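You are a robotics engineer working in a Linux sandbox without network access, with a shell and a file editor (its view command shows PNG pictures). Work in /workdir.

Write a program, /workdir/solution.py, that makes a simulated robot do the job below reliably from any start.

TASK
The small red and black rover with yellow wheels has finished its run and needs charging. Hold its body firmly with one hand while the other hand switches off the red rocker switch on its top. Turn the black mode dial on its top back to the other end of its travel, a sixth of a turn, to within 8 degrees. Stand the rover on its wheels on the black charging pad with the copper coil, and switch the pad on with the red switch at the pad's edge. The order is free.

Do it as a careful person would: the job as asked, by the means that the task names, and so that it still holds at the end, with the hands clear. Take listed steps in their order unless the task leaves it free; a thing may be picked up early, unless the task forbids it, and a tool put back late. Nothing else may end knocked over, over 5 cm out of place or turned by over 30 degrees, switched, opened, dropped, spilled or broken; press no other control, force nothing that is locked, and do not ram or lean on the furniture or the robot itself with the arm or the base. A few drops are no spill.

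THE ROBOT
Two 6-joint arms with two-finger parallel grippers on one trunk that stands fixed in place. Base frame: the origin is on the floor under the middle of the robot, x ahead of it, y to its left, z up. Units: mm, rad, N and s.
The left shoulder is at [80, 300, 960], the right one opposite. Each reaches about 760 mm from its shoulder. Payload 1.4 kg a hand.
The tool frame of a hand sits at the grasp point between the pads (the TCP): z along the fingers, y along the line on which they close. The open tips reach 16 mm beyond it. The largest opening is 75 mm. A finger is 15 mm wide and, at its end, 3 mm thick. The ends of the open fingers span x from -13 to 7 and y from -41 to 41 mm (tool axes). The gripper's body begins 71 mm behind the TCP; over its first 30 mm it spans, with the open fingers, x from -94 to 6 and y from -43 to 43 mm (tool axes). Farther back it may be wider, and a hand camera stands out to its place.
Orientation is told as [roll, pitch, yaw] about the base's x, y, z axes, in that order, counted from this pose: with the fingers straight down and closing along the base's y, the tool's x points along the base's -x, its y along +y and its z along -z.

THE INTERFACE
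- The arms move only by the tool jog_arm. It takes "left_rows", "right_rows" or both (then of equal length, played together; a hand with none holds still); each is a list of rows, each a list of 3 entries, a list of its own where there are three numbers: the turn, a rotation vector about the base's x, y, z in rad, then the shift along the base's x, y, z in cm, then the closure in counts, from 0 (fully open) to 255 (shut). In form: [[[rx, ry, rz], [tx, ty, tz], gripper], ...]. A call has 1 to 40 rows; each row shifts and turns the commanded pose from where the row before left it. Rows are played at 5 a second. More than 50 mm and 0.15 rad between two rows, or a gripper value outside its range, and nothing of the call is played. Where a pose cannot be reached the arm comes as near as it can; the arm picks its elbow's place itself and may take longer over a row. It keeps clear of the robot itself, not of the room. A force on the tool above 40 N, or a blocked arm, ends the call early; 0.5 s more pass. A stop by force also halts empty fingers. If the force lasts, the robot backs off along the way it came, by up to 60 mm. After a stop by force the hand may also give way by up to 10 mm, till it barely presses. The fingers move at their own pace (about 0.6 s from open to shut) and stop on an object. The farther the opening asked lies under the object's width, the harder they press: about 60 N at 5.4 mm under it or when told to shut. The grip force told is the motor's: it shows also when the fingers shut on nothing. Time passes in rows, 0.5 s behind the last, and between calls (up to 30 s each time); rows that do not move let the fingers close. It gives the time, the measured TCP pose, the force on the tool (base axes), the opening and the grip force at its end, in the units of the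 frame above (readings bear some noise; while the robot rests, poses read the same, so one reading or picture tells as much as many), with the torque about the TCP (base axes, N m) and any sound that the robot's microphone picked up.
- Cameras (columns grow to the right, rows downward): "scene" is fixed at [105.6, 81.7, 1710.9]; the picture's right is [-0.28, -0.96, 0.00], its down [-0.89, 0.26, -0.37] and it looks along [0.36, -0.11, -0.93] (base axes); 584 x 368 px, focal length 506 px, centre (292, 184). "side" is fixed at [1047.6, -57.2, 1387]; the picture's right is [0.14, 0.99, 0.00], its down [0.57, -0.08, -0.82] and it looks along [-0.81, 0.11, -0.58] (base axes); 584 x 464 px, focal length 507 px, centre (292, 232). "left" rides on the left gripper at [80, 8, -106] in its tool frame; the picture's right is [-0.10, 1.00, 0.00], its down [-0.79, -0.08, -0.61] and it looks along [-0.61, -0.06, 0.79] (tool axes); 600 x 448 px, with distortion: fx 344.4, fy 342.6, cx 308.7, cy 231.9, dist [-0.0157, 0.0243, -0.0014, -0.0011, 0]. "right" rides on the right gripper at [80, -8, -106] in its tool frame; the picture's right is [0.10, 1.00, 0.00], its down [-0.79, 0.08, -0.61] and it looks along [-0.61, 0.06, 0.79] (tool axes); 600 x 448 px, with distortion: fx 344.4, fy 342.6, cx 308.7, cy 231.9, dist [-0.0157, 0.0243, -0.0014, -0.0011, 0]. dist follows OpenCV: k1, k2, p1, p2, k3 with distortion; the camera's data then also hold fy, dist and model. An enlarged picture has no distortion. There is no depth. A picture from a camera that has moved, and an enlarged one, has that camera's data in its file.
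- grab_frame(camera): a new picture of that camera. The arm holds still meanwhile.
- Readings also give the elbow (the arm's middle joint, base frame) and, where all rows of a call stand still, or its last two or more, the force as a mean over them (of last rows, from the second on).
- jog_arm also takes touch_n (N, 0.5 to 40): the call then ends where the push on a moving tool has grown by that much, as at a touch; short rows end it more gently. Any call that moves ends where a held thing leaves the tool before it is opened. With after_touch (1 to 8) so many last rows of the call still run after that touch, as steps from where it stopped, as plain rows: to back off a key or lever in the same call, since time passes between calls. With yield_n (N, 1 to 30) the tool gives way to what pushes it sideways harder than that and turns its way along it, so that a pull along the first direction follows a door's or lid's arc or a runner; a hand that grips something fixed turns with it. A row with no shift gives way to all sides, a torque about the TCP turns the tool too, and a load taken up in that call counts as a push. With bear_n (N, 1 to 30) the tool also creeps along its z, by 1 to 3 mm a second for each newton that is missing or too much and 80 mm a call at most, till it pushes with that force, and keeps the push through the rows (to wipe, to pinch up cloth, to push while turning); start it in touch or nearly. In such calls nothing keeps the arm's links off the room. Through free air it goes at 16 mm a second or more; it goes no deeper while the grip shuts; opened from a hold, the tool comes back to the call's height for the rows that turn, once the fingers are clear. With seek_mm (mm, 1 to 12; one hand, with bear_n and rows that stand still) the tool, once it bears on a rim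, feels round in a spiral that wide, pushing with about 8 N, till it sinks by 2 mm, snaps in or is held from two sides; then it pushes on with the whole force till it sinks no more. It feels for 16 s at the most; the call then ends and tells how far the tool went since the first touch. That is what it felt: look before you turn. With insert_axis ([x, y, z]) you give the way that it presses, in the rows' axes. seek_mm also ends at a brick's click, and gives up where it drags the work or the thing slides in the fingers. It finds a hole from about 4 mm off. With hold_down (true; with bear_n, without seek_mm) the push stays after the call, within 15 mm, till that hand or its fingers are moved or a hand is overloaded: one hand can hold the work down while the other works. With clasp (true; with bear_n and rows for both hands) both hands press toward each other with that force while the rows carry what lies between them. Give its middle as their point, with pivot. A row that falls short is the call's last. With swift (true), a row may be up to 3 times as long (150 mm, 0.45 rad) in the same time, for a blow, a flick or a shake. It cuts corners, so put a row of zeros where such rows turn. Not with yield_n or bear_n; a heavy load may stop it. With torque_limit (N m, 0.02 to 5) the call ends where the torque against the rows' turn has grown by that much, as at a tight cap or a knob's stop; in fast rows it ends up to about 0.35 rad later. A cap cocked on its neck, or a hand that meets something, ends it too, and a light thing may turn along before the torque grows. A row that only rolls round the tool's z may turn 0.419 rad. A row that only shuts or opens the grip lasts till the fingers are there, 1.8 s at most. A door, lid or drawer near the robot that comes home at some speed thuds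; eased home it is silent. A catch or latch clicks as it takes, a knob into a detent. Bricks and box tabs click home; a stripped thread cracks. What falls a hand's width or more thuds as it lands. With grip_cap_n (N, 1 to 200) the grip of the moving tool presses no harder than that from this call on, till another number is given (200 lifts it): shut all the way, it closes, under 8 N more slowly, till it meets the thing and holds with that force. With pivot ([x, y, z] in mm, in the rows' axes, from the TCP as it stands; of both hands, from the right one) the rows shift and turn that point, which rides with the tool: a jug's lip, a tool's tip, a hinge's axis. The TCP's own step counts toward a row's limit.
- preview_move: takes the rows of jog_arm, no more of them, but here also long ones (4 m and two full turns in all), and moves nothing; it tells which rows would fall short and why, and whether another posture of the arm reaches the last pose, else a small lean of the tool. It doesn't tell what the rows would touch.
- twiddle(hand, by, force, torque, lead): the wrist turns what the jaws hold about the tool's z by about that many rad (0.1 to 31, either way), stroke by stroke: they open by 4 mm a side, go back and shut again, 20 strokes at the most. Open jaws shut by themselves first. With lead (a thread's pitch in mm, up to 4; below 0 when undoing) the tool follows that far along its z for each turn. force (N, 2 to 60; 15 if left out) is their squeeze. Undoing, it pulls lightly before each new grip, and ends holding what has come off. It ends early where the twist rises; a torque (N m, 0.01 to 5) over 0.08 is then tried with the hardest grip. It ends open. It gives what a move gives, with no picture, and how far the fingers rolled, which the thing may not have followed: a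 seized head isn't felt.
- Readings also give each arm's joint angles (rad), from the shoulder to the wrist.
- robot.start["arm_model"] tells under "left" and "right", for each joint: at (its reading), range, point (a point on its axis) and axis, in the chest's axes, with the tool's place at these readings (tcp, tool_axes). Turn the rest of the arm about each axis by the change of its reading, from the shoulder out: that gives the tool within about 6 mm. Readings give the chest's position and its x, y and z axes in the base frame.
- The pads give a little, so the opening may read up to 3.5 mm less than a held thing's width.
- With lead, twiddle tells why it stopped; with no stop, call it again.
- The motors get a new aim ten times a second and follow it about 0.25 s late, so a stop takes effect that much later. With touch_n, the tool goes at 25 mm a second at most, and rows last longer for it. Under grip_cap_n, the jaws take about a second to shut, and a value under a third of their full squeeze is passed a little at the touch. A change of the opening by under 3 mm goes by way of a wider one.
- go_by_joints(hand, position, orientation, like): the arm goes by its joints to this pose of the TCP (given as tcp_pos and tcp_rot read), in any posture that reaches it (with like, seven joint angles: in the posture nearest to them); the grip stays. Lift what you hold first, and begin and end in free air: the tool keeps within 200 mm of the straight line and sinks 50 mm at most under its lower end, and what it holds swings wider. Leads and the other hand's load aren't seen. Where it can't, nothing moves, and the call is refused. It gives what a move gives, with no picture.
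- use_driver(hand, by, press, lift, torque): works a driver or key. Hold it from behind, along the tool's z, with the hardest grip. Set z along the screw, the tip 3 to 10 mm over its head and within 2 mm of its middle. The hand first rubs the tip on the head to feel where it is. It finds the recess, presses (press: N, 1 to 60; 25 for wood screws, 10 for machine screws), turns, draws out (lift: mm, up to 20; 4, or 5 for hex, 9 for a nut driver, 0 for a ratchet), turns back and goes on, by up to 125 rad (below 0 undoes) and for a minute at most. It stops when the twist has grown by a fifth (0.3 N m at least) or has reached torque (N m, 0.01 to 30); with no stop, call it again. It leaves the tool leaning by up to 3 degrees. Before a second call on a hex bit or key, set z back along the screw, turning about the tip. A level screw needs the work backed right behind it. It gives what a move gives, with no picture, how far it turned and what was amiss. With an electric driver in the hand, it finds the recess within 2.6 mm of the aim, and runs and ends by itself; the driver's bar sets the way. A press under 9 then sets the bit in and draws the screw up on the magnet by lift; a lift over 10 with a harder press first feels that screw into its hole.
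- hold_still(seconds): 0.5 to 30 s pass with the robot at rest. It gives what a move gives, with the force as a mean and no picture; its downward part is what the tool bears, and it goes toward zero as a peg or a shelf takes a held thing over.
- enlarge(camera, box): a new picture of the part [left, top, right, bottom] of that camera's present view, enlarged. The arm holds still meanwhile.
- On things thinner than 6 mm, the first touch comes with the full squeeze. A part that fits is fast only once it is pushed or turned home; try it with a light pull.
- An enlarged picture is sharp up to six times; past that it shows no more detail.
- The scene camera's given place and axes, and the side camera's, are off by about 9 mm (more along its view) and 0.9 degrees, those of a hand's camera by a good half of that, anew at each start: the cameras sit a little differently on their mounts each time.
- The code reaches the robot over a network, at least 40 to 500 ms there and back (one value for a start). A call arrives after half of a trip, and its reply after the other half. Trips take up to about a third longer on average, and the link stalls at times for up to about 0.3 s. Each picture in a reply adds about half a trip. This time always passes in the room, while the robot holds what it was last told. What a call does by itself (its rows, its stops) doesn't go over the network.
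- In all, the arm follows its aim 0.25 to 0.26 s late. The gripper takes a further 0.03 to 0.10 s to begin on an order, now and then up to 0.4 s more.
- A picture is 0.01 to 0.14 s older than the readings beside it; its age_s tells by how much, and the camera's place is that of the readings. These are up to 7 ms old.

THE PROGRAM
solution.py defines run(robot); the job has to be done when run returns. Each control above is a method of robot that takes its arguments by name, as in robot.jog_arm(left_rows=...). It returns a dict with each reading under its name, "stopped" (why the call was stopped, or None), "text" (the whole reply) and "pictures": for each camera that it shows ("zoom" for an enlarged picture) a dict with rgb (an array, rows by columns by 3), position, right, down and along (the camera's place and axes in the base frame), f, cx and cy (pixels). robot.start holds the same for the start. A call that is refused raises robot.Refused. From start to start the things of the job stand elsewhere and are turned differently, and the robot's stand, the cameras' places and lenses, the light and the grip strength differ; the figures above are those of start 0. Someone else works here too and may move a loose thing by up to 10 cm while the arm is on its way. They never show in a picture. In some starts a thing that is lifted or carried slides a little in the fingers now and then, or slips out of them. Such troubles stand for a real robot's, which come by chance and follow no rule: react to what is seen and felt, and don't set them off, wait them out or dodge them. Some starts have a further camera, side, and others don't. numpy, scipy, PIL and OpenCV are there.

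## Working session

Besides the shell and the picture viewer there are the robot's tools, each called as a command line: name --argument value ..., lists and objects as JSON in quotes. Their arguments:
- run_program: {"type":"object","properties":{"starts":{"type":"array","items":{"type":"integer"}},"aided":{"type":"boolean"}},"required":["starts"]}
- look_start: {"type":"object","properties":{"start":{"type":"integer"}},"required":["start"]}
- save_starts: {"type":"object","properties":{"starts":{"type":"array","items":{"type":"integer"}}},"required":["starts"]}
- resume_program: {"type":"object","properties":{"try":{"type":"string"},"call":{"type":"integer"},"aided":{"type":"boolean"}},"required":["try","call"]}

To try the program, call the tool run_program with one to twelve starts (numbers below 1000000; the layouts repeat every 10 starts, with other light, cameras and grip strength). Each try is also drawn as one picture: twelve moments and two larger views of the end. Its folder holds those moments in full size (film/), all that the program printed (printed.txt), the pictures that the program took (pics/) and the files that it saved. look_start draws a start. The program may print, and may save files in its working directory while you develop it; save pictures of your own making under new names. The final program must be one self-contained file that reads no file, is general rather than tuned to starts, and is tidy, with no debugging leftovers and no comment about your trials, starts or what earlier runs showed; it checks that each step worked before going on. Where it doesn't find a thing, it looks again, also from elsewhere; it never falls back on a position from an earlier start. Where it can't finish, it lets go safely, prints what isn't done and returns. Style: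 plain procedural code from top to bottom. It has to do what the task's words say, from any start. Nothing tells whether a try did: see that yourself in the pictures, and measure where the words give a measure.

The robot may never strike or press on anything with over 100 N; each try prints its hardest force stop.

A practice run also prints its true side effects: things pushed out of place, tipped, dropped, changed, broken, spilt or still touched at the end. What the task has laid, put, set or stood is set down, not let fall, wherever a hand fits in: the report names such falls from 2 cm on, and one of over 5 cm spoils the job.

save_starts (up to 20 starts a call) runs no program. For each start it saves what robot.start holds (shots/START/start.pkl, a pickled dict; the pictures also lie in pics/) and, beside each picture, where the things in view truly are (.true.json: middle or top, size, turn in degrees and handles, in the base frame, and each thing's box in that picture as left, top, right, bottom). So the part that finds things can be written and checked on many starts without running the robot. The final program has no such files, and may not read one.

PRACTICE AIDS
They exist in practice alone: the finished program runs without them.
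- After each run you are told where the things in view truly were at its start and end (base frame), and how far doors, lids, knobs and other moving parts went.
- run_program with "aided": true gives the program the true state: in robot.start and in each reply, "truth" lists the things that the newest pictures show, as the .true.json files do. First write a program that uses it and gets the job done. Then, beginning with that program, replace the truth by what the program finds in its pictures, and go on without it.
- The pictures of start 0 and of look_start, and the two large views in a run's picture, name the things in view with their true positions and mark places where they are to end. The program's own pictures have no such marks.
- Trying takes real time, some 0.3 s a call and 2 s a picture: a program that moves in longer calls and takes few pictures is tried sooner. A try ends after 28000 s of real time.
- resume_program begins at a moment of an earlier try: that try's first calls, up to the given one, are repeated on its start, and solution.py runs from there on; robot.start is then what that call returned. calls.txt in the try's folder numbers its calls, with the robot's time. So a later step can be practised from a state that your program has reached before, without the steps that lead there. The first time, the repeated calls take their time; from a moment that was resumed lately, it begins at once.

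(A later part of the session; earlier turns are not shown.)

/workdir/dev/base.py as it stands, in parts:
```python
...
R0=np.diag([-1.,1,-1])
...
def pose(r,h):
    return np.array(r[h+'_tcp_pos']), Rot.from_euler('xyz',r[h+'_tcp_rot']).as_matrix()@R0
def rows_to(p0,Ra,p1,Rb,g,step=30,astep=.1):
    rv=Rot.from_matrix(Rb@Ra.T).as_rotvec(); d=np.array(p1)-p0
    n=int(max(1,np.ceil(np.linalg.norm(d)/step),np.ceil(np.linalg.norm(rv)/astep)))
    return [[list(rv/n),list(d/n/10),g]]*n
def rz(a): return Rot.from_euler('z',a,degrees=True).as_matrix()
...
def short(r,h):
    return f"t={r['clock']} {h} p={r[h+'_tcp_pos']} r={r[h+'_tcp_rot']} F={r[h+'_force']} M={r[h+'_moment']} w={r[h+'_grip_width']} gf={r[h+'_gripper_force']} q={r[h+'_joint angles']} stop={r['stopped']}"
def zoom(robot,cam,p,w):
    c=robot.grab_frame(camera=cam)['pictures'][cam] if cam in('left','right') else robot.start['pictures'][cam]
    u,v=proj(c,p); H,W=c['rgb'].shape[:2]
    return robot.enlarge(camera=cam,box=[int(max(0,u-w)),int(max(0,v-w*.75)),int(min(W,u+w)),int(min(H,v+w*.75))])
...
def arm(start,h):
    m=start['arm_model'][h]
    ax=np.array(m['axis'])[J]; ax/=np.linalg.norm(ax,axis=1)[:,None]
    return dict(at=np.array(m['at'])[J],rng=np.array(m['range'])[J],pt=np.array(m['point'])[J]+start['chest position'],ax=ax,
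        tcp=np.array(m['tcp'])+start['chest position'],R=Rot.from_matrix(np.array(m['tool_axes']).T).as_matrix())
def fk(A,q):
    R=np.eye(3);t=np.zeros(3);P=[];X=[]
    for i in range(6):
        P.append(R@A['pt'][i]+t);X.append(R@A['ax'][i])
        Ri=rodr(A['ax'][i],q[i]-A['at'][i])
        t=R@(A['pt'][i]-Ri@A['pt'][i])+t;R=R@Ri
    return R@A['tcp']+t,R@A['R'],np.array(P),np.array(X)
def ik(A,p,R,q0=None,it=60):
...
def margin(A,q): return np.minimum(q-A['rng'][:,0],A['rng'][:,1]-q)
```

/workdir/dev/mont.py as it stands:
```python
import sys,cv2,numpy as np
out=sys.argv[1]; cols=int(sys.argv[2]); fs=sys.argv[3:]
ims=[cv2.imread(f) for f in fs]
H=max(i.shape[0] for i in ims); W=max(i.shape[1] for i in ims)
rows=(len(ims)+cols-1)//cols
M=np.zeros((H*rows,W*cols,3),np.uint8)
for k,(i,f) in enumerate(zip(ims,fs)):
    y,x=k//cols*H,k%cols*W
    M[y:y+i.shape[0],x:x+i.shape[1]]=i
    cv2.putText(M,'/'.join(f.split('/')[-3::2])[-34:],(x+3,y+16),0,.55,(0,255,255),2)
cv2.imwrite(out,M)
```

run_program --starts '[6]' --aided true

```text
start 6: the program ran to its end; ended at 25 s after 37 calls; force stops 0; side effects: none; picture: runs/004_start6/film.png
truly, at the start (base frame, mm): rover middle [686.0, 111.0, 807.0], turned -6.0 degrees; rover power switch middle [649.0, 80.0, 836.0], turned to 12.0 degrees (shut -12.0, open 12.0); rover mode dial middle [691.0, 156.0, 844.0], turned to 60.0 degrees (shut 0.0, open 60.0); charging pad plate top [530.0, -150.0, 783.0], turned 0.0 degrees; charging pad power switch middle [380.0, -131.0, 812.0], turned to -12.0 degrees (shut -12.0, open 12.0); marker cone middle [645.0, 400.0, 824.0], turned 51.0 degrees; rover right wheel middle [615.0, 89.0, 812.0], turned to 0.0 degrees (shut 0.0, open 360.0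); rover go button middle [706.0, 63.0, 838.0], slid to -0.0 (shut 0.0, open 3.0); rover left wheel middle [750.0, 74.0, 812.0], turned to 0.0 degrees (shut 0.0, open 360.0)
truly, at the end (base frame, mm): rover middle [686.0, 111.0, 807.0], turned -6.0 degrees; rover power switch middle [649.0, 80.0, 836.0], turned to 12.0 degrees (shut -12.0, open 12.0); rover mode dial middle [691.0, 156.0, 844.0], turned to 60.0 degrees (shut 0.0, open 60.0); charging pad plate top [530.0, -150.0, 783.0], turned 0.0 degrees; charging pad power switch middle [380.0, -131.0, 812.0], turned to -12.0 degrees (shut -12.0, open 12.0); rover right wheel middle [615.0, 89.0, 812.0], turned to 0.0 degrees (shut 0.0, open 360.0); rover go button middle [706.0, 63.0, 838.0], slid to -0.0 (shut 0.0, open 3.0); rover left wheel middle [750.0, 74.0, 812.0], turned to 0.0 degrees (shut 0.0, open 360.0); marker cone middle [645.0, 400.0, 824.0], turned 51.0 degrees; barrier block middle [1050.0, 200.0, 820.0], turned 0.0 degrees
truly, parts that move: rover power switch turns from -12 (shut) to 12 (open) degrees: 12 at the start, 12 to 12 on the way, 12 at the end; rover mode dial turns from 0 (shut) to 60 (open) degrees: 60 at the start, 60 to 60 on the way, 60 at the end; charging pad power switch turns from -12 (shut) to 12 (open) degrees: -12 at the start, -12 to -12 on the way, -12 at the end; rover right wheel turns from 0 (shut) to 360 (open) degrees: 0 at the start, 0 to 0 on the way, 0 at the end; rover go button slides from 0 (shut) to 3 (open) mm: -0 at the start, -0 to -0 on the way, -0 at the end; rover left wheel turns from 0 (shut) to 360 (open) degrees: 0 at the start, 0 to 0 on the way, 0 at the end
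, 0.14, 0.03] w=74.9 gf=0.1 q=[0.251, 0.358, 0.0, 1.854, -0.035, 1.562, 0.002] stop=None
every row is in reach
aim [570, 150, 818] t=5.6 left p=[571.8, 151.5, 824.5] r=[0.0, -0.97, -0.265] F=[-2.9, 0.1, 2.9] M=[-0.01, 0.15, -0.05] w=74.9 gf=0.0 q=[0.286, 0.641, 0.0, 1.937, -0.407, 1.588, 0.012] stop=None
every row is in reach
aim [560, 170, 930] t=7.8 left p=[557.2, 169.8, 921.1] r=[-0.005, -0.946, -0.255] F=[-0.8, -0.6, -4.1] M=[-0.02, -0.07, 0.1] w=74.9 gf=0.1 q=[0.255, 0.377, 0.0, 1.878, -0.059, 1.566, 0.0] stop=None
every row is in reach
aim [640, 260, 930] t=10.4 left p=[640.9, 259.3, 933.7] r=[0.016, -0.958, -1.056] F=[-14.1, -3.9, -2.9] M=[0.07, 0.01, 0.08] w=74.9 gf=0.1 q=[-0.103, 0.967, 0.0, 0.77, 0.867, 0.733, -0.906] stop=None
every row is in reach
aim [640, 260, 818] t=11.9 left p=[642.3, 259.6, 826.1] r=[0.023, -0.959, -1.061] F=[1.4, 0.3, 2.5] M=[0.04, 0.11, 0.05] w=74.9 gf=0.0 q=[-0.103, 1.042, 0.0, 1.061, 0.499, 0.733, -0.908] stop=None
every row is in reach
aim [640, 260, 930] t=14.4 left p=[639.4, 259.8, 917.7] r=[-0.024, -0.946, -1.023] F=[-0.1, -0.8, -1.3] M=[0.03, -0.06, 0.05] w=74.9 gf=0.1 q=[-0.105, 0.991, 0.0, 0.777, 0.864, 0.733, -0.908] stop=None
left hand would fall short: row 8, 9 (row 8: the arm is stretched; short by 9.0 mm and 0.052 rad; no clear posture reaches the last pose from here; it does with the tool turned by [-0.07, -0.244, 0.0] rad about the base axes)
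aim [660, 125, 930] t=16.8 left p=[654.6, 148.6, 930.3] r=[-0.024, -0.67, -0.379] F=[-1.1, 0.5, -1.3] M=[-0.02, -0.05, -0.02] w=74.9 gf=0.0 q=[0.225, 1.152, 0.0, 0.34, 0.988, 1.45, -0.122] stop=None
every row is in reach
aim [400, -300, 950] t=18.4 right p=[398.6, -301.3, 944.8] r=[-0.004, 0.014, 0.002] F=[-0.1, 0.4, -2.4] M=[0.0, -0.07, 0.05] w=75.0 gf=0.1 q=[-0.002, 0.447, 0.0, 1.417, 1.292, 1.574, -0.003] stop=None
every row is in reach
aim [610, -40, 930] t=21.8 right p=[608.5, -42.8, 935.4] r=[0.0, -0.958, 0.773] F=[-9.8, -3.5, -1.6] M=[0.06, 0.01, -0.04] w=75.0 gf=0.0 q=[0.367, 0.73, 0.0, 1.26, 0.234, 1.243, -0.243] stop=None
every row is in reach
aim [610, -40, 820] t=23.4 right p=[612.4, -40.5, 829.5] r=[-0.009, -0.967, 0.78] F=[3.6, 1.2, 1.7] M=[-0.07, 0.14, -0.05] w=75.0 gf=0.1 q=[0.367, 0.89, 0.0, 1.422, -0.099, 1.243, -0.243] stop=None
every row is in reach
aim [610, -40, 930] t=25.3 right p=[608.4, -42.4, 920.2] r=[0.012, -0.939, 0.765] F=[-3.8, -1.3, -2.8] M=[0.04, -0.08, -0.05] w=75.0 gf=0.1 q=[0.367, 0.756, 0.0, 1.264, 0.227, 1.241, -0.244] stop=None
```

```bash
cd /workdir; ls runs/004_start6/pics/*.png;  python3 dev/mont.py dev/m.png 3 $(ls runs/004_start6/pics/*.png | grep -v /000_ | grep -v -e _left -e _right)
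```

```text
runs/004_start6/pics/000_left.png
runs/004_start6/pics/000_right.png
runs/004_start6/pics/000_scene.png
runs/004_start6/pics/000_side.png
runs/004_start6/pics/008_left.png
runs/004_start6/pics/009_zoom.png
runs/004_start6/pics/010_left.png
runs/004_start6/pics/011_zoom.png
runs/004_start6/pics/019_left.png
runs/004_start6/pics/020_zoom.png
runs/004_start6/pics/021_left.png
runs/004_start6/pics/022_zoom.png
runs/004_start6/pics/023_side.png
runs/004_start6/pics/028_left.png
runs/004_start6/pics/029_zoom.png
runs/004_start6/pics/038_right.png
runs/004_start6/pics/039_zoom.png
```

View /workdir/dev/m.png

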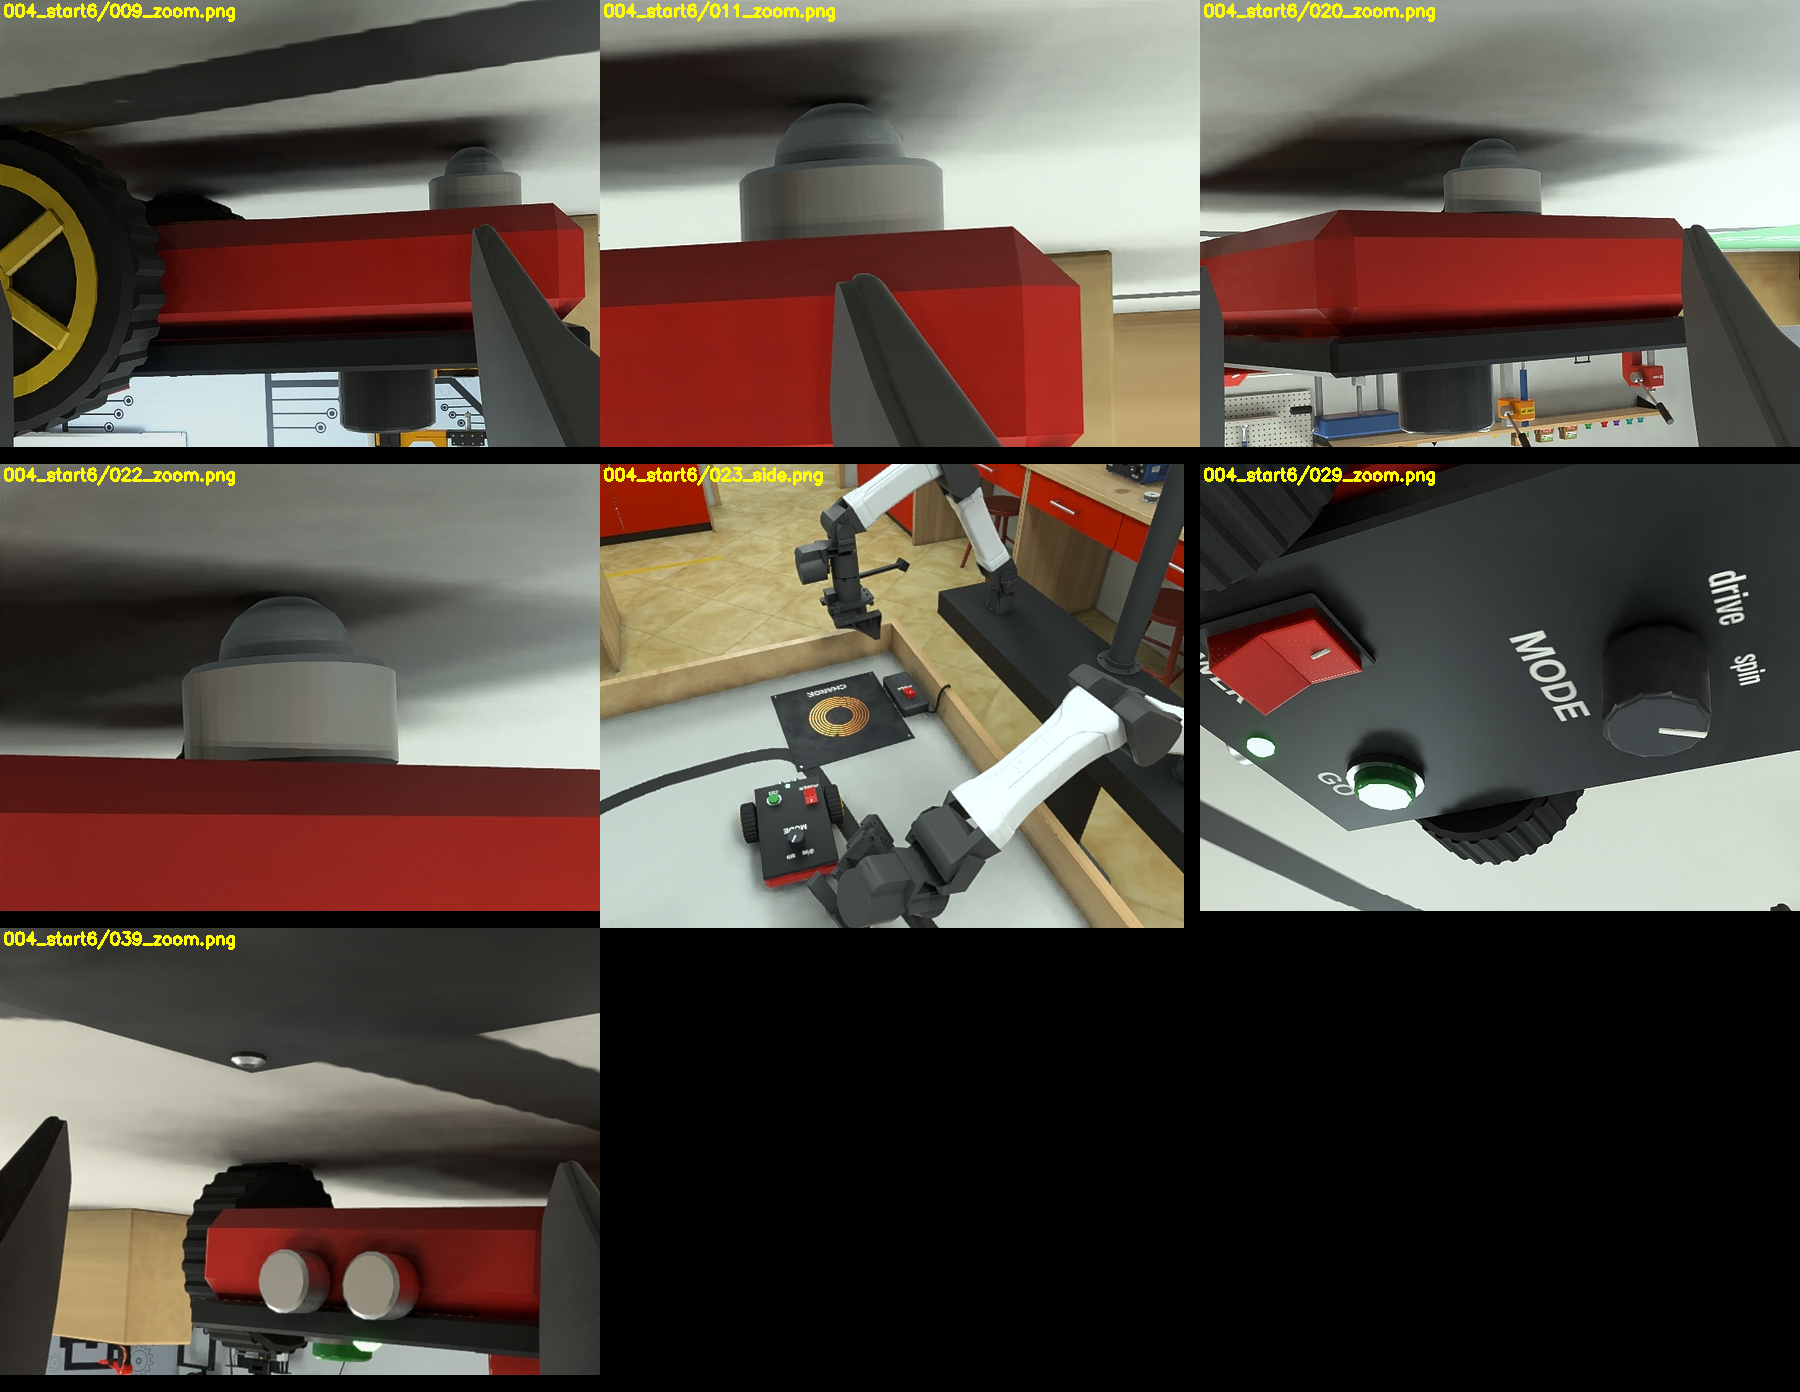

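```bash
cd /workdir; cat dev/base.py > solution.py; cat >> solution.py <<'E'
def run(robot):
    r=robot.start
    cam=r['pictures']['scene']
    cmd={h:pose(r,h) for h in ('left','right')}
    log=[]
    def go(h,p,R,g=0):
        nonlocal r
        rows=rows_to(*cmd[h],p,R,g); cmd[h]=(np.array(p,float),R)
        print(robot.preview_move(**{h+'_rows':rows})['text'])
        r=robot.jog_arm(**{h+'_rows':rows}); print('aim',p, short(r,h))
    def shot(p,w):
        z=zoom(robot,'scene',p,w); log.append((dict(r),z['pictures']['zoom']))
    go('left',[400,300,1000],R0)
    p=np.array([600,130,1080.])
    v=cam['position']-(p+[-60,20,0]); v/=np.linalg.norm(v)
    z=np.array([1,-.3,0.]); z-=v*(z@v); z/=np.linalg.norm(z)
    x=-v; R=np.c_[x,np.cross(z,x),z]
    go('left',p,R); shot(p-z*60,90); shot(p-z*160,130)
    go('left',p,R,255); shot(p-z*60,90)
    R2=R@rz(90)
    go('left',p,R2,0); shot(p-z*60,90); shot(p-z*160,130)
    R2=R@rz(-90)
    go('left',p,R,0)
    go('left',p,R2,0); shot(p-z*60,90); shot(p-z*160,130)
    pickle.dump(log,open('log.pkl','wb'))
E
```

```text
(no output)
```

run_program --starts '[7]'

```text
start 7: the program ran to its end; ended at 23 s after 19 calls; force stops 0; side effects: none; picture: runs/005_start7/film.png
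truly, at the start (base frame, mm): rover middle [542.0, 221.0, 807.0], turned -18.0 degrees; rover power switch middle [500.0, 198.0, 836.0], turned to 12.0 degrees (shut -12.0, open 12.0); rover mode dial middle [556.0, 264.0, 844.0], turned to 60.0 degrees (shut 0.0, open 60.0); charging pad plate top [530.0, -150.0, 783.0], turned 0.0 degrees; charging pad power switch middle [380.0, -131.0, 812.0], turned to -12.0 degrees (shut -12.0, open 12.0); rover right wheel middle [468.0, 213.0, 812.0], turned to 0.0 degrees (shut 0.0, open 360.0); rover go button middle [552.0, 171.0, 838.0], slid to -0.0 (shut 0.0, open 3.0); marker cone middle [510.0, 462.0, 824.0], turned 51.0 degrees; rover left wheel middle [598.0, 172.0, 812.0], turned to 0.0 degrees (shut 0.0, open 360.0)
truly, at the end (base frame, mm): rover middle [542.0, 221.0, 807.0], turned -18.0 degrees; rover power switch middle [500.0, 198.0, 836.0], turned to 12.0 degrees (shut -12.0, open 12.0); rover mode dial middle [556.0, 264.0, 844.0], turned to 60.0 degrees (shut 0.0, open 60.0); charging pad plate top [530.0, -150.0, 783.0], turned 0.0 degrees; charging pad power switch middle [380.0, -131.0, 812.0], turned to -12.0 degrees (shut -12.0, open 12.0); rover go button middle [552.0, 171.0, 838.0], slid to -0.0 (shut 0.0, open 3.0); rover left wheel middle [598.0, 172.0, 812.0], turned to 0.0 degrees (shut 0.0, open 360.0); rover right wheel middle [468.0, 213.0, 812.0], turned to 0.0 degrees (shut 0.0, open 360.0); marker cone middle [510.0, 462.0, 824.0], turned 51.0 degrees
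truly, parts that move: rover power switch turns from -12 (shut) to 12 (open) degrees: 12 at the start, 12 to 12 on the way, 12 at the end; rover mode dial turns from 0 (shut) to 60 (open) degrees: 60 at the start, 60 to 60 on the way, 60 at the end; charging pad power switch turns from -12 (shut) to 12 (open) degrees: -12 at the start, -12 to -12 on the way, -12 at the end; rover right wheel turns from 0 (shut) to 360 (open) degrees: 0 at the start, 0 to 0 on the way, 0 at the end; rover go button slides from 0 (shut) to 3 (open) mm: -0 at the start, -0 to -0 on the way, -0 at the end; rover left wheel turns from 0 (shut) to 360 (open) degrees: 0 at the start, 0 to 0 on the way, 0 at the end
every row is in reach
aim [400, 300, 1000] t=1.7 left p=[398.8, 298.3, 998.2] r=[0.005, 0.007, -0.005] F=[-3.3, -0.5, -3.0] M=[0.01, -0.04, -0.04] w=75.0 gf=0.1 q=[0.007, 0.452, 0.0, 1.196, 1.499, 1.574, 0.0] stop=None
every row is in reach
aim [ 600.  130. 1080.] t=6.6 left p=[598.6, 132.9, 1077.9] r=[2.304, -1.176, -2.632] F=[-5.5, 2.5, 1.3] M=[-0.03, 0.13, 0.06] w=75.0 gf=0.1 q=[0.305, 0.375, 0.0, 2.066, -1.133, 1.51, -0.283] stop=None
every row is in reach
aim [ 600.  130. 1080.] t=8.8 left p=[598.6, 132.8, 1078.2] r=[2.307, -1.176, -2.634] F=[-4.5, 1.8, 1.9] M=[-0.04, 0.06, 0.03] w=0.1 gf=42.7 q=[0.305, 0.375, 0.0, 2.066, -1.133, 1.511, -0.283] stop=None
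every row is in reach
aim [ 600.  130. 1080.] t=13.2 left p=[598.4, 130.6, 1079.5] r=[1.85, 0.29, -1.864] F=[-3.9, 0.7, 1.6] M=[0.0, 0.1, -0.08] w=74.6 gf=0.1 q=[0.38, 0.555, 0.0, 2.056, -1.307, 1.578, -1.873] stop=None
every row is in reach
aim [ 600.  130. 1080.] t=18.2 left p=[601.6, 128.9, 1073.0] r=[2.286, -1.169, -2.62] F=[1.5, -0.1, -1.3] M=[0.03, 0.01, 0.04] w=74.6 gf=0.1 q=[0.311, 0.4, 0.0, 2.056, -1.145, 1.51, -0.293] stop=None
every row is in reach
aim [ 600.  130. 1080.] t=22.4 left p=[598.0, 127.8, 1079.0] r=[-1.85, -0.3, 1.276] F=[-5.1, 0.7, 2.8] M=[0.1, 0.08, -0.02] w=74.6 gf=0.0 q=[0.18, 0.492, 0.0, 2.028, -1.222, 1.379, 1.312] stop=None
```

```bash
cd /workdir; cat > dev/t2.py <<'E'
from base import *
import cv2
log=pickle.load(open('../runs/005_start7/log.pkl','rb'))
ims=[]
for k,(r,c) in enumerate(log):
    p,R=pose(r,'left')
    ax=1 if k<3 else 0
    off=np.array([0,0,0.]) if k<3 else np.zeros(3)
    S=2.5 if k in(0,2,3,5) else 1.6
    zs=40-np.arange(600)/S; ys=(np.arange(600)-300)/S
    Z,Y=np.meshgrid(zs,ys)
    P=p+Z[...,None]*R[:,2]+Y[...,None]*R[:,ax]-c['position']
    d=P@c['along']; u=c['cx']+c['f']*(P@c['right'])/d; v=c['cy']+c['f']*(P@c['down'])/d
    im=cv2.remap(c['rgb'][:,:,::-1],u.astype('f'),v.astype('f'),cv2.INTER_CUBIC)
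    im=(255*(im/255.)**.6).astype(np.uint8)
    for t in range(-340,41,20):
        x=int((40-t)*S); cv2.line(im,(x,0),(x,600),(0,0,255) if t==0 else (0,160,0),1) if t%40==0 else None; cv2.putText(im,str(t),(x,12),0,.35,(0,0,255))  if t%40==0 else None
    for t in range(-160,161,20):
        y=int(300+t*S); cv2.line(im,(0,y),(600,y),(0,0,255) if t==0 else (0,160,0),1) if t%40==0 else None; cv2.putText(im,str(t),(0,y),0,.35,(0,0,255))
    ims.append(im)
cv2.imwrite('m.png',np.vstack([np.hstack([ims[0],ims[2],ims[1]]),np.hstack([ims[3],ims[5],ims[6]])]))
E
cd dev; python3 t2.py
```

```text
(no output)
```

View /workdir/dev/m.png

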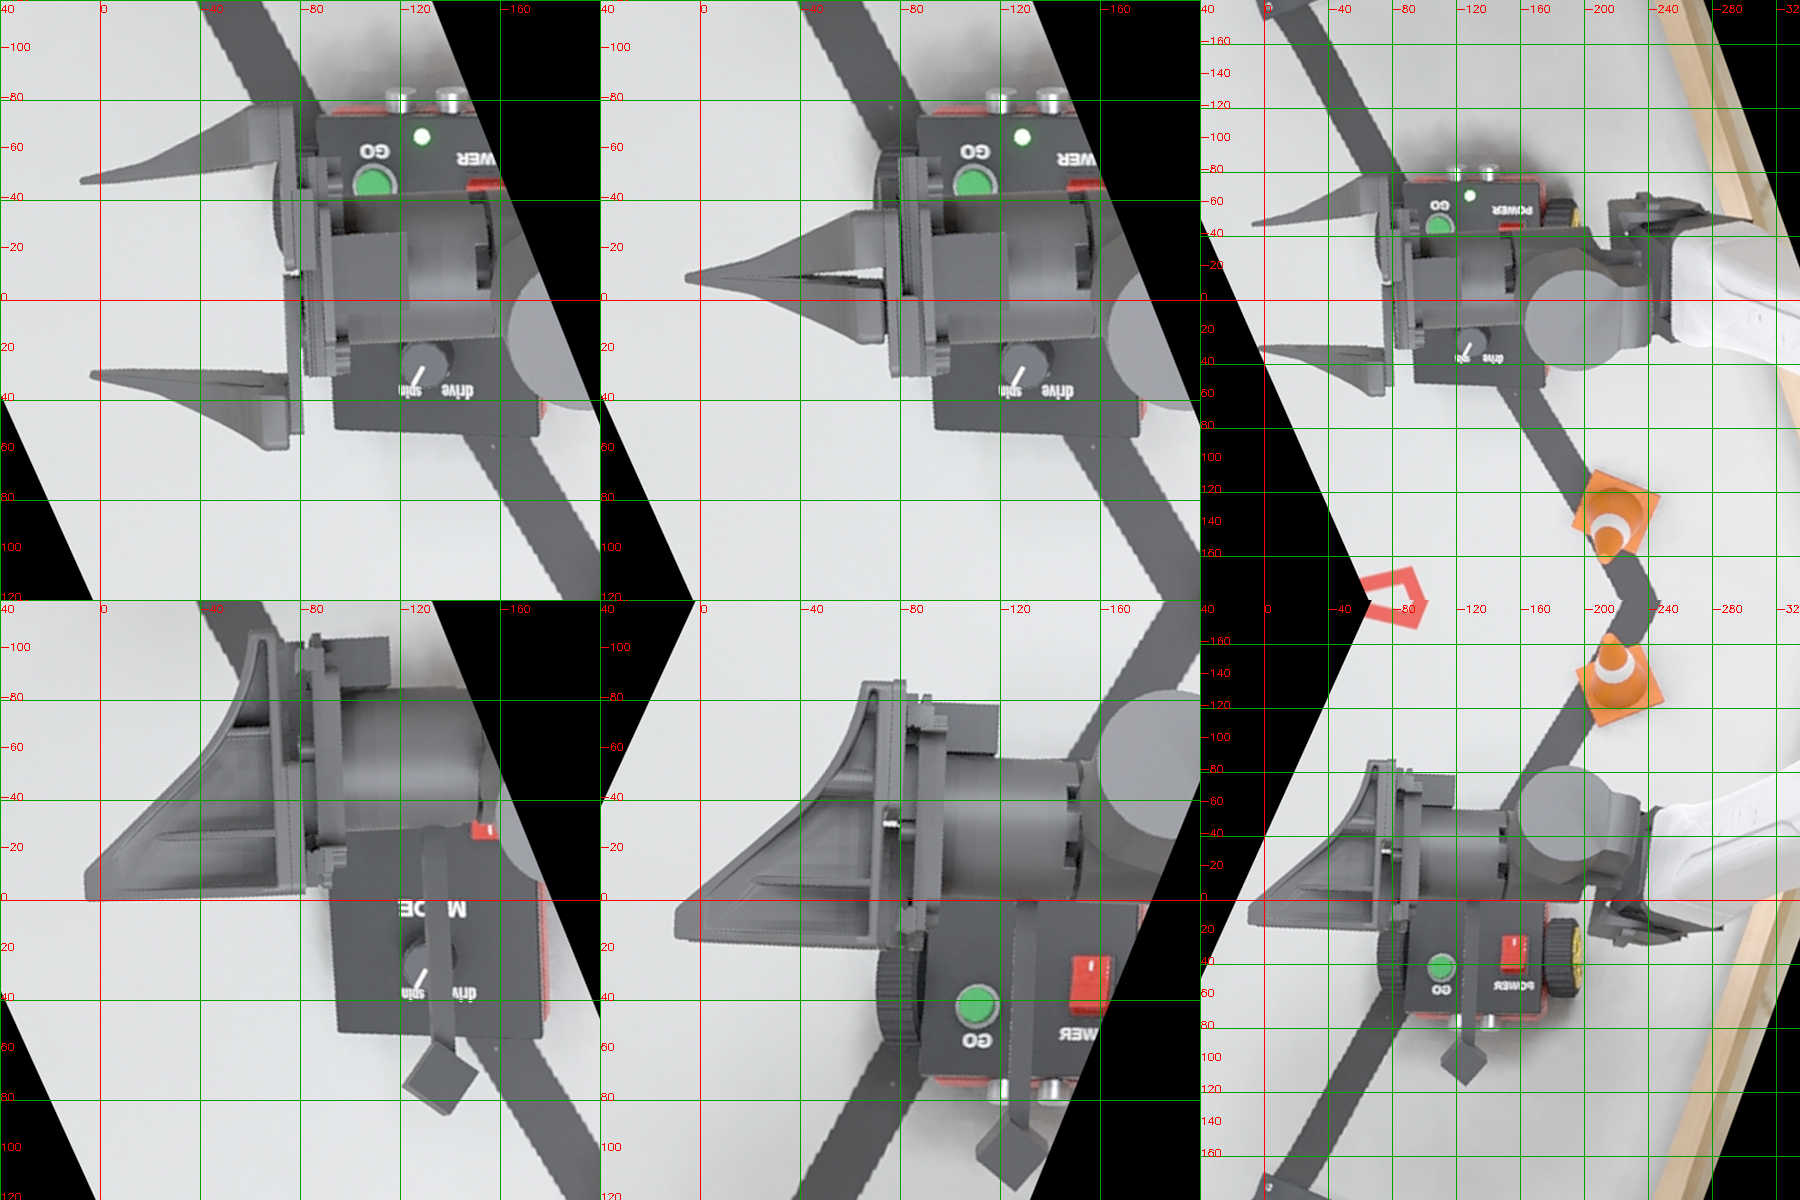

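```bash
cd /workdir; cat >> dev/base.py <<'E'
def loadpic(f):
    import json,cv2
    c={k:(np.array(v) if isinstance(v,list) else v) for k,v in json.load(open(f[:-4]+'.json')).items()}
    c['rgb']=cv2.imread(f)[:,:,::-1].copy(); return c
def ray(c,u,v):
    return c['along']+(u-c['cx'])/c['f']*c['right']+(v-c['cy'])/c['f']*c['down']
def onz(c,u,v,z):
    d=ray(c,u,v); return c['position']+d*(z-c['position'][2])/d[2]
E
cat > dev/t3.py <<'E'
from base import *
import cv2
c=loadpic('../runs/003_start6/pics/002_zoom.png')
cv2.imwrite('m.png',cv2.resize(c['rgb'][264:464,184:584,::-1],None,fx=4,fy=4,interpolation=cv2.INTER_CUBIC))
E
cd dev; python3 t3.py
```

```text
(no output)
```

View /workdir/dev/m.png

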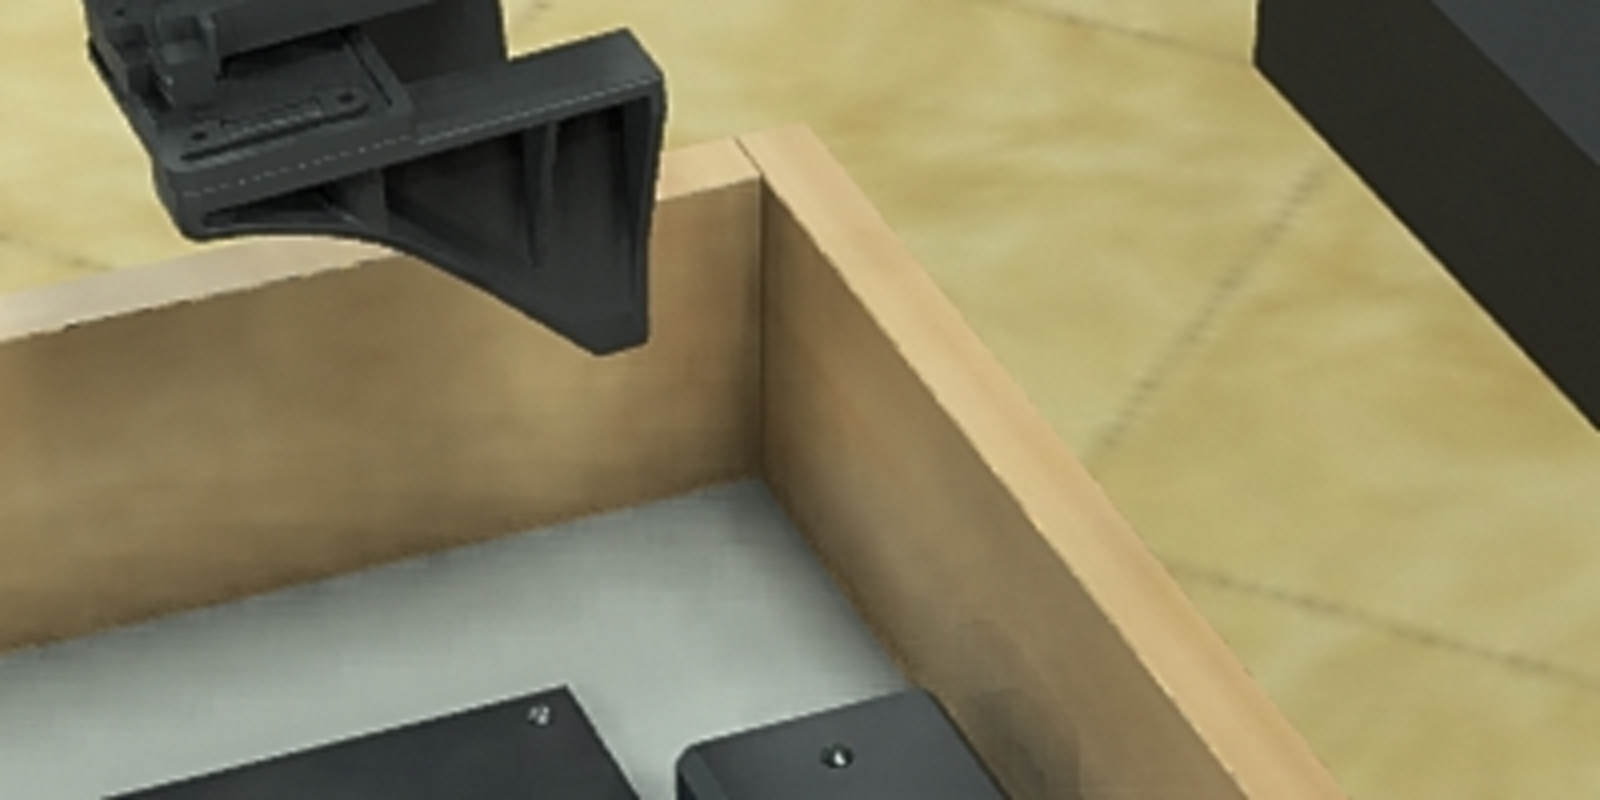

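```bash
cd /workdir/dev; cat > t3.py <<'E'
from base import *
c=loadpic('../runs/003_start6/pics/002_zoom.png')
px=lambda u,v:(184+u/4,264+v/4)
pc=onz(c,*px(567,686),783); print('pad corner',pc,'true',[420,-260])
b=onz(c,*px(763,474),780); print('inner corner',b, b-pc)
for z in range(840,900,10): print(z,onz(c,*px(760,177),z).round(),onz(c,*px(803,123),z).round(),onz(c,*px(1250,800),z).round())
print(onz(c,*px(910,665),780),onz(c,*px(0,652),780))
print('box',onz(c,*px(925,688),810),onz(c,*px(683,748),810), 'led',onz(c,*px(837,757),810))
E
python3 t3.py
```

```text
pad corner [ 411.82344036 -257.51621354  783.        ] true [420, -260]
inner corner [ 340.44108316 -319.27091082  780.        ] [-71.3823572  -61.75469728  -3.        ]
840 [ 329. -348.  840.] [ 311. -366.  840.] [ 328. -102.  840.]
850 [ 335. -333.  850.] [ 318. -351.  850.] [334. -90. 850.]
860 [ 341. -318.  860.] [ 324. -336.  860.] [340. -79. 860.]
870 [ 348. -303.  870.] [ 330. -320.  870.] [346. -68. 870.]
880 [ 354. -288.  880.] [ 337. -305.  880.] [353. -57. 880.]
890 [ 360. -273.  890.] [ 343. -290.  890.] [359. -46. 890.]
[ 338.47363122 -239.69942183  780.        ] [ 521.01268489 -320.33032051  780.        ]
box [ 355.24583871 -194.73681537  810.        ] [ 409.38176961 -195.05683073  810.        ] led [ 381.3299204  -180.19713504  810.        ]
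```

```bash
cd /workdir/dev; cat > feas.py <<'E'
from base import *
import json,glob
S0=pickle.load(open('../shots/0/start.pkl','rb'))
ARM={h:arm(S0,h) for h in('left','right')}
def hand_pts(w):
    P=[];Rr=[]
    for sg in(-1,1):
        for s in (0,12,25,40,55,68,78):
            t=min(27,3+.35*s); xe=-6-s if s<56 else -100
            for x in np.linspace(6,xe,max(2,int((6-xe)/18)+1)):
                for y in (w/2,w/2+t): P.append([x,sg*y,16-s]);Rr.append(0)
    for x in(-94,-44,6):
        for y in(-43,0,43):
            for z in(-71,-90): P.append([x,y,z]);Rr.append(0)
    for z in(-110,-135,-160,-180): P.append([-44,0,z]);Rr.append(31)
    P.append([-88,0,-100]);Rr.append(18)
    for x in(0,20,40,60): P.append([x,0,-120]);Rr.append(8)
    P.append([86,0,-118]);Rr.append(24)
    return np.array(P,float),np.array(Rr,float)
def arm_pts(A,q,h):
    p,R,P,X=fk(A,q)
    up=X[4]*(1 if h=='left' else -1)
    pts=[P[4]+up*10,P[4]+up*28,P[3],(P[3]+P[4])/2,P[3]*.75+P[2]*.25,P[3]*.5+P[2]*.5]
    return np.array(pts),np.array([36,36,45,38,42,42.])
def box(P,lo,hi):
    d=np.maximum(lo-P,P-hi); return np.linalg.norm(np.maximum(d,0),axis=1)+np.minimum(d.max(1),0)
def world(P,pad,cone):
    d=box(P,np.array([pad[0]-198,pad[1]-188,700]),np.array([pad[0]-180,2000,860]))
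    d=np.minimum(d,box(P,np.array([pad[0]-198,pad[1]-188,700]),np.array([2000,pad[1]-170,860])))
    d=np.minimum(d,box(P,np.array([pad[0]-180,pad[1]-50,700]),np.array([pad[0]-115,pad[1]+55,820])))
    r=np.linalg.norm(P[:,:2]-cone[:2],axis=1)-np.interp(P[:,2],[780,786,787,869],[42,42,24,8])
    d=np.minimum(d,np.hypot(np.maximum(r,0),np.maximum(P[:,2]-869,0))+np.minimum(np.maximum(r,P[:,2]-869),0))
    return d
def rover_d(P):
    d=np.minimum(box(P,np.array([-80,-69,0]),np.array([-55,-3,64])),box(P,np.array([55,-69,0]),np.array([80,-3,64])))
    d=np.minimum(d,np.maximum(np.hypot(P[:,0],P[:,1]-62)-14,P[:,2]-20))
    d=np.minimum(d,np.maximum(np.hypot(P[:,0],P[:,1]-40)-14,np.abs(P[:,2]-64)-10))
    return d
def grasps(th=22):
    G=[]
    for name,n,ts in(('right',np.array([-1,0,0.]),[20,35,50,65]),('rear',np.array([0,1,0.]),[-42,-30,30,42]),('left',np.array([1,0,0.]),[20,35,50,65])):
        for t in ts:
            e=np.array([55*n[0],t,0]) if n[0] else np.array([t,85,0])
            for dl in(-45,-30,-15,0,15,30,45):
                f=rz(dl)@-n
                for sg in(1,-1):
                    z=f*np.cos(np.radians(th))-[0,0,np.sin(np.radians(th))]
                    x=sg*np.cross([0,0,1],f)
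                    R=np.c_[x,np.cross(z,x),z]
                    p=e-n*6+[0,0,39]
                    P,Rr=hand_pts(56)
                    c=min((rover_d(p+n*b+P@R.T)-Rr).min() for b in(0,15,30))
                    if c>5: G.append((name,t,dl,sg,p,R,n))
    return G
def check(h,p,R,pad,cone,w=56):
    A=ARM[h]; best=None
    q0=A['at'].copy(); q0[0]=np.arctan2(p[1]-A['pt'][0][1],p[0]-60)*A['ax'][0][2]; q0[3]=0
    q,e=ik(A,p,R,q0,30)
    if e>1e-3: return -99,q
    m=margin(A,q)
    if m.min()<.08 or q[2]<.35: return -50,q
    P,Rr=hand_pts(w); P=p+P@R.T
    Pa,Ra=arm_pts(A,q,h)
    return min((world(P,pad,cone)-Rr).min(),(world(Pa,pad,cone)-Ra).min()),q
def layout(s):
    th={}
    for f in glob.glob(f'../shots/{s}/pics/*.true.json'):
        for t in json.load(open(f))['things']: th[t['name']]=t
    yaw=th['rover']['yaw']; o=np.array(th['rover']['centre'])+rz(yaw)@[0,5.5,-27]
    return o,yaw,np.array(th['charging pad plate']['top']),np.array(th['marker cone']['centre'])
if __name__=='__main__':
    G=grasps(); print(len(G))
    for s in range(10):
        o,yaw,pad,cone=layout(s); Rv=rz(yaw); out=[]
        for g in G:
            c=min(check('left',o+Rv@(g[4]+g[6]*b),Rv@g[5],pad,cone)[0] for b in(0,30))
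            if c>0: out.append((round(c),)+g[:4])
        out.sort(reverse=True)
        print(s,o.round(),yaw,len(out))
        for nm in('right','rear','left'):
            print('    ',[o_ for o_ in out if o_[1]==nm and abs(o_[3])<=15][:4],[o_ for o_ in out if o_[1]==nm and abs(o_[3])>15][:4])
E
time python3 feas.py
```

```text
110
0 [473. 121. 780.] 30.0 0
     [] []
     [] []
     [] []
1 [534. 286. 780.] 8.0 0
     [] []
     [] []
     [] []
2 [514. 195. 780.] 12.0 0
     [] []
     [] []
     [] []
3 [588.  49. 780.] 2.0 7
     [] []
     [(21, 'rear', 30, 15, -1), (20, 'rear', 42, 15, -1), (9, 'rear', -42, 0, -1), (8, 'rear', -30, 0, -1)] [(11, 'rear', 42, 30, -1), (11, 'rear', 30, 30, -1)]
     [] []
4 [509.  79. 780.] -20.0 4
     [] []
     [] [(48, 'rear', 42, 30, -1), (36, 'rear', 30, 30, -1), (27, 'rear', 42, 45, -1), (16, 'rear', 30, 45, -1)]
     [] []
5 [600. 175. 780.] 38.0 16
     [(8, 'right', 35, -15, 1)] []
     [(41, 'rear', 42, 15, -1), (35, 'rear', 30, 15, -1), (18, 'rear', 30, 0, -1), (13, 'rear', -30, -15, -1)] [(14, 'rear', 42, 30, -1), (11, 'rear', 30, 30, -1), (5, 'rear', 42, 45, -1), (5, 'rear', 30, 45, -1)]
     [] []
6 [687. 116. 780.] -6.0 33
     [(40, 'right', 65, -15, -1), (39, 'right', 50, -15, -1), (37, 'right', 35, -15, -1), (36, 'right', 20, -15, -1)] [(74, 'right', 35, -45, -1), (67, 'right', 50, -30, -1), (65, 'right', 35, -30, -1), (63, 'right', 65, -30, -1)]
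     [] [(17, 'rear', -42, 45, -1), (9, 'rear', -30, 45, -1)]
     [] []
7 [544. 226. 780.] -18.0 2
     [] []
     [] [(25, 'rear', 42, 45, -1), (15, 'rear', 30, 45, -1)]
     [] []
8 [538.  54. 780.] -2.0 7
     [] []
     [(51, 'rear', 42, 15, -1), (39, 'rear', 30, 15, -1), (5, 'rear', -30, 0, -1)] [(32, 'rear', 42, 30, -1), (22, 'rear', 42, 45, -1), (20, 'rear', 30, 30, -1), (10, 'rear', 30, 45, -1)]
     [] []
9 [541. 146. 780.] 44.0 2
     [] []
     [] [(12, 'rear', 42, -30, -1), (3, 'rear', 30, -30, -1)]
     [] []
real	0m9.551s
user	0m9.567s
sys	0m0.042s
```

```bash
cd /workdir/dev; cat > t4.py <<'E'
from base import *
import json,glob,collections
acc=collections.defaultdict(list)
for s in range(10):
    th={}
    for f in glob.glob(f'../shots/{s}/pics/*.true.json'):
        for t in json.load(open(f))['things']: th[t['name']]=t
    yaw=th['rover']['yaw']; o=np.array(th['rover']['centre'])-[0,0,27]
    for n,t in th.items():
        if n.startswith('rover '):
            for k in('centre','pivot'):
                if k in t: acc[n,k].append(rz(-yaw)@(t[k]-o))
            for i,hh in enumerate(t.get('handles',[])): acc[n,i].append(rz(-yaw)@(hh-o))
for k,v in acc.items(): print(k,np.mean(v,0).round(1),np.std(v,0).round(1))
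E
python3 t4.py
cd ..; cat dev/base.py > solution.py; cat >> solution.py <<'E'
def run(robot):
    r=robot.start
    T={t['name']:t for t in r['truth']}
    cmd={h:pose(r,h) for h in ('left','right')}
    def go(h,p,R,g=0):
        nonlocal r
        rows=rows_to(*cmd[h],p,R,g); cmd[h]=(np.array(p,float),R)
        r=robot.jog_arm(**{h+'_rows':rows}); print('aim',p, short(r,h))
    go('left',[400,300,960],R0)
    go('left',[300,560,960],rz(45)@R0)
    go('right',[400,-300,960],R0)
    go('right',[300,-560,960],rz(-45)@R0)
    robot.grab_frame(camera='scene')
    for cam in('scene','side'):
        if cam not in robot.start['pictures']: continue
        c=robot.start['pictures'][cam]
        for n,k,w in(('rover','centre',170),('charging pad plate','top',260),('charging pad power switch','centre',80)):
            p=np.array(T[n][k]); zoom(robot,cam,p,w*c['f']/((p-c['position'])@c['along']))
E
```

```text
('rover power switch', 'centre') [-33.1 -34.4  56. ] [0.3 0.3 0. ]
('rover power switch', 'pivot') [-33.2 -34.6  54. ] [0.2 0.4 0. ]
('rover power switch', 0) [-33.1 -42.8  64. ] [0.4 0.5 0. ]
('rover power switch', 1) [-33.1 -23.4  60. ] [0.3 0.2 0. ]
('rover mode dial', 'centre') [-0.1 45.3 64. ] [0.4 0.4 0. ]
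('rover mode dial', 'pivot') [-0.1 45.3 54. ] [0.4 0.4 0. ]
('rover mode dial', 0) [-0.1 45.3 66. ] [0.4 0.4 0. ]
('rover left wheel', 'centre') [ 67.9 -30.   32. ] [0.3 0.6 0. ]
('rover left wheel', 'pivot') [ 66.  -29.8  32. ] [0.4 0.5 0. ]
('rover go button', 'centre') [ 25.1 -44.8  58. ] [0.3 0.5 0. ]
('rover go button', 0) [ 25.1 -44.8  62. ] [0.3 0.5 0. ]
('rover right wheel', 'centre') [-68.  -29.8  32. ] [0.2 0.6 0. ]
('rover right wheel', 'pivot') [-66.  -29.5  32. ] [0.2 0.6 0. ]
```

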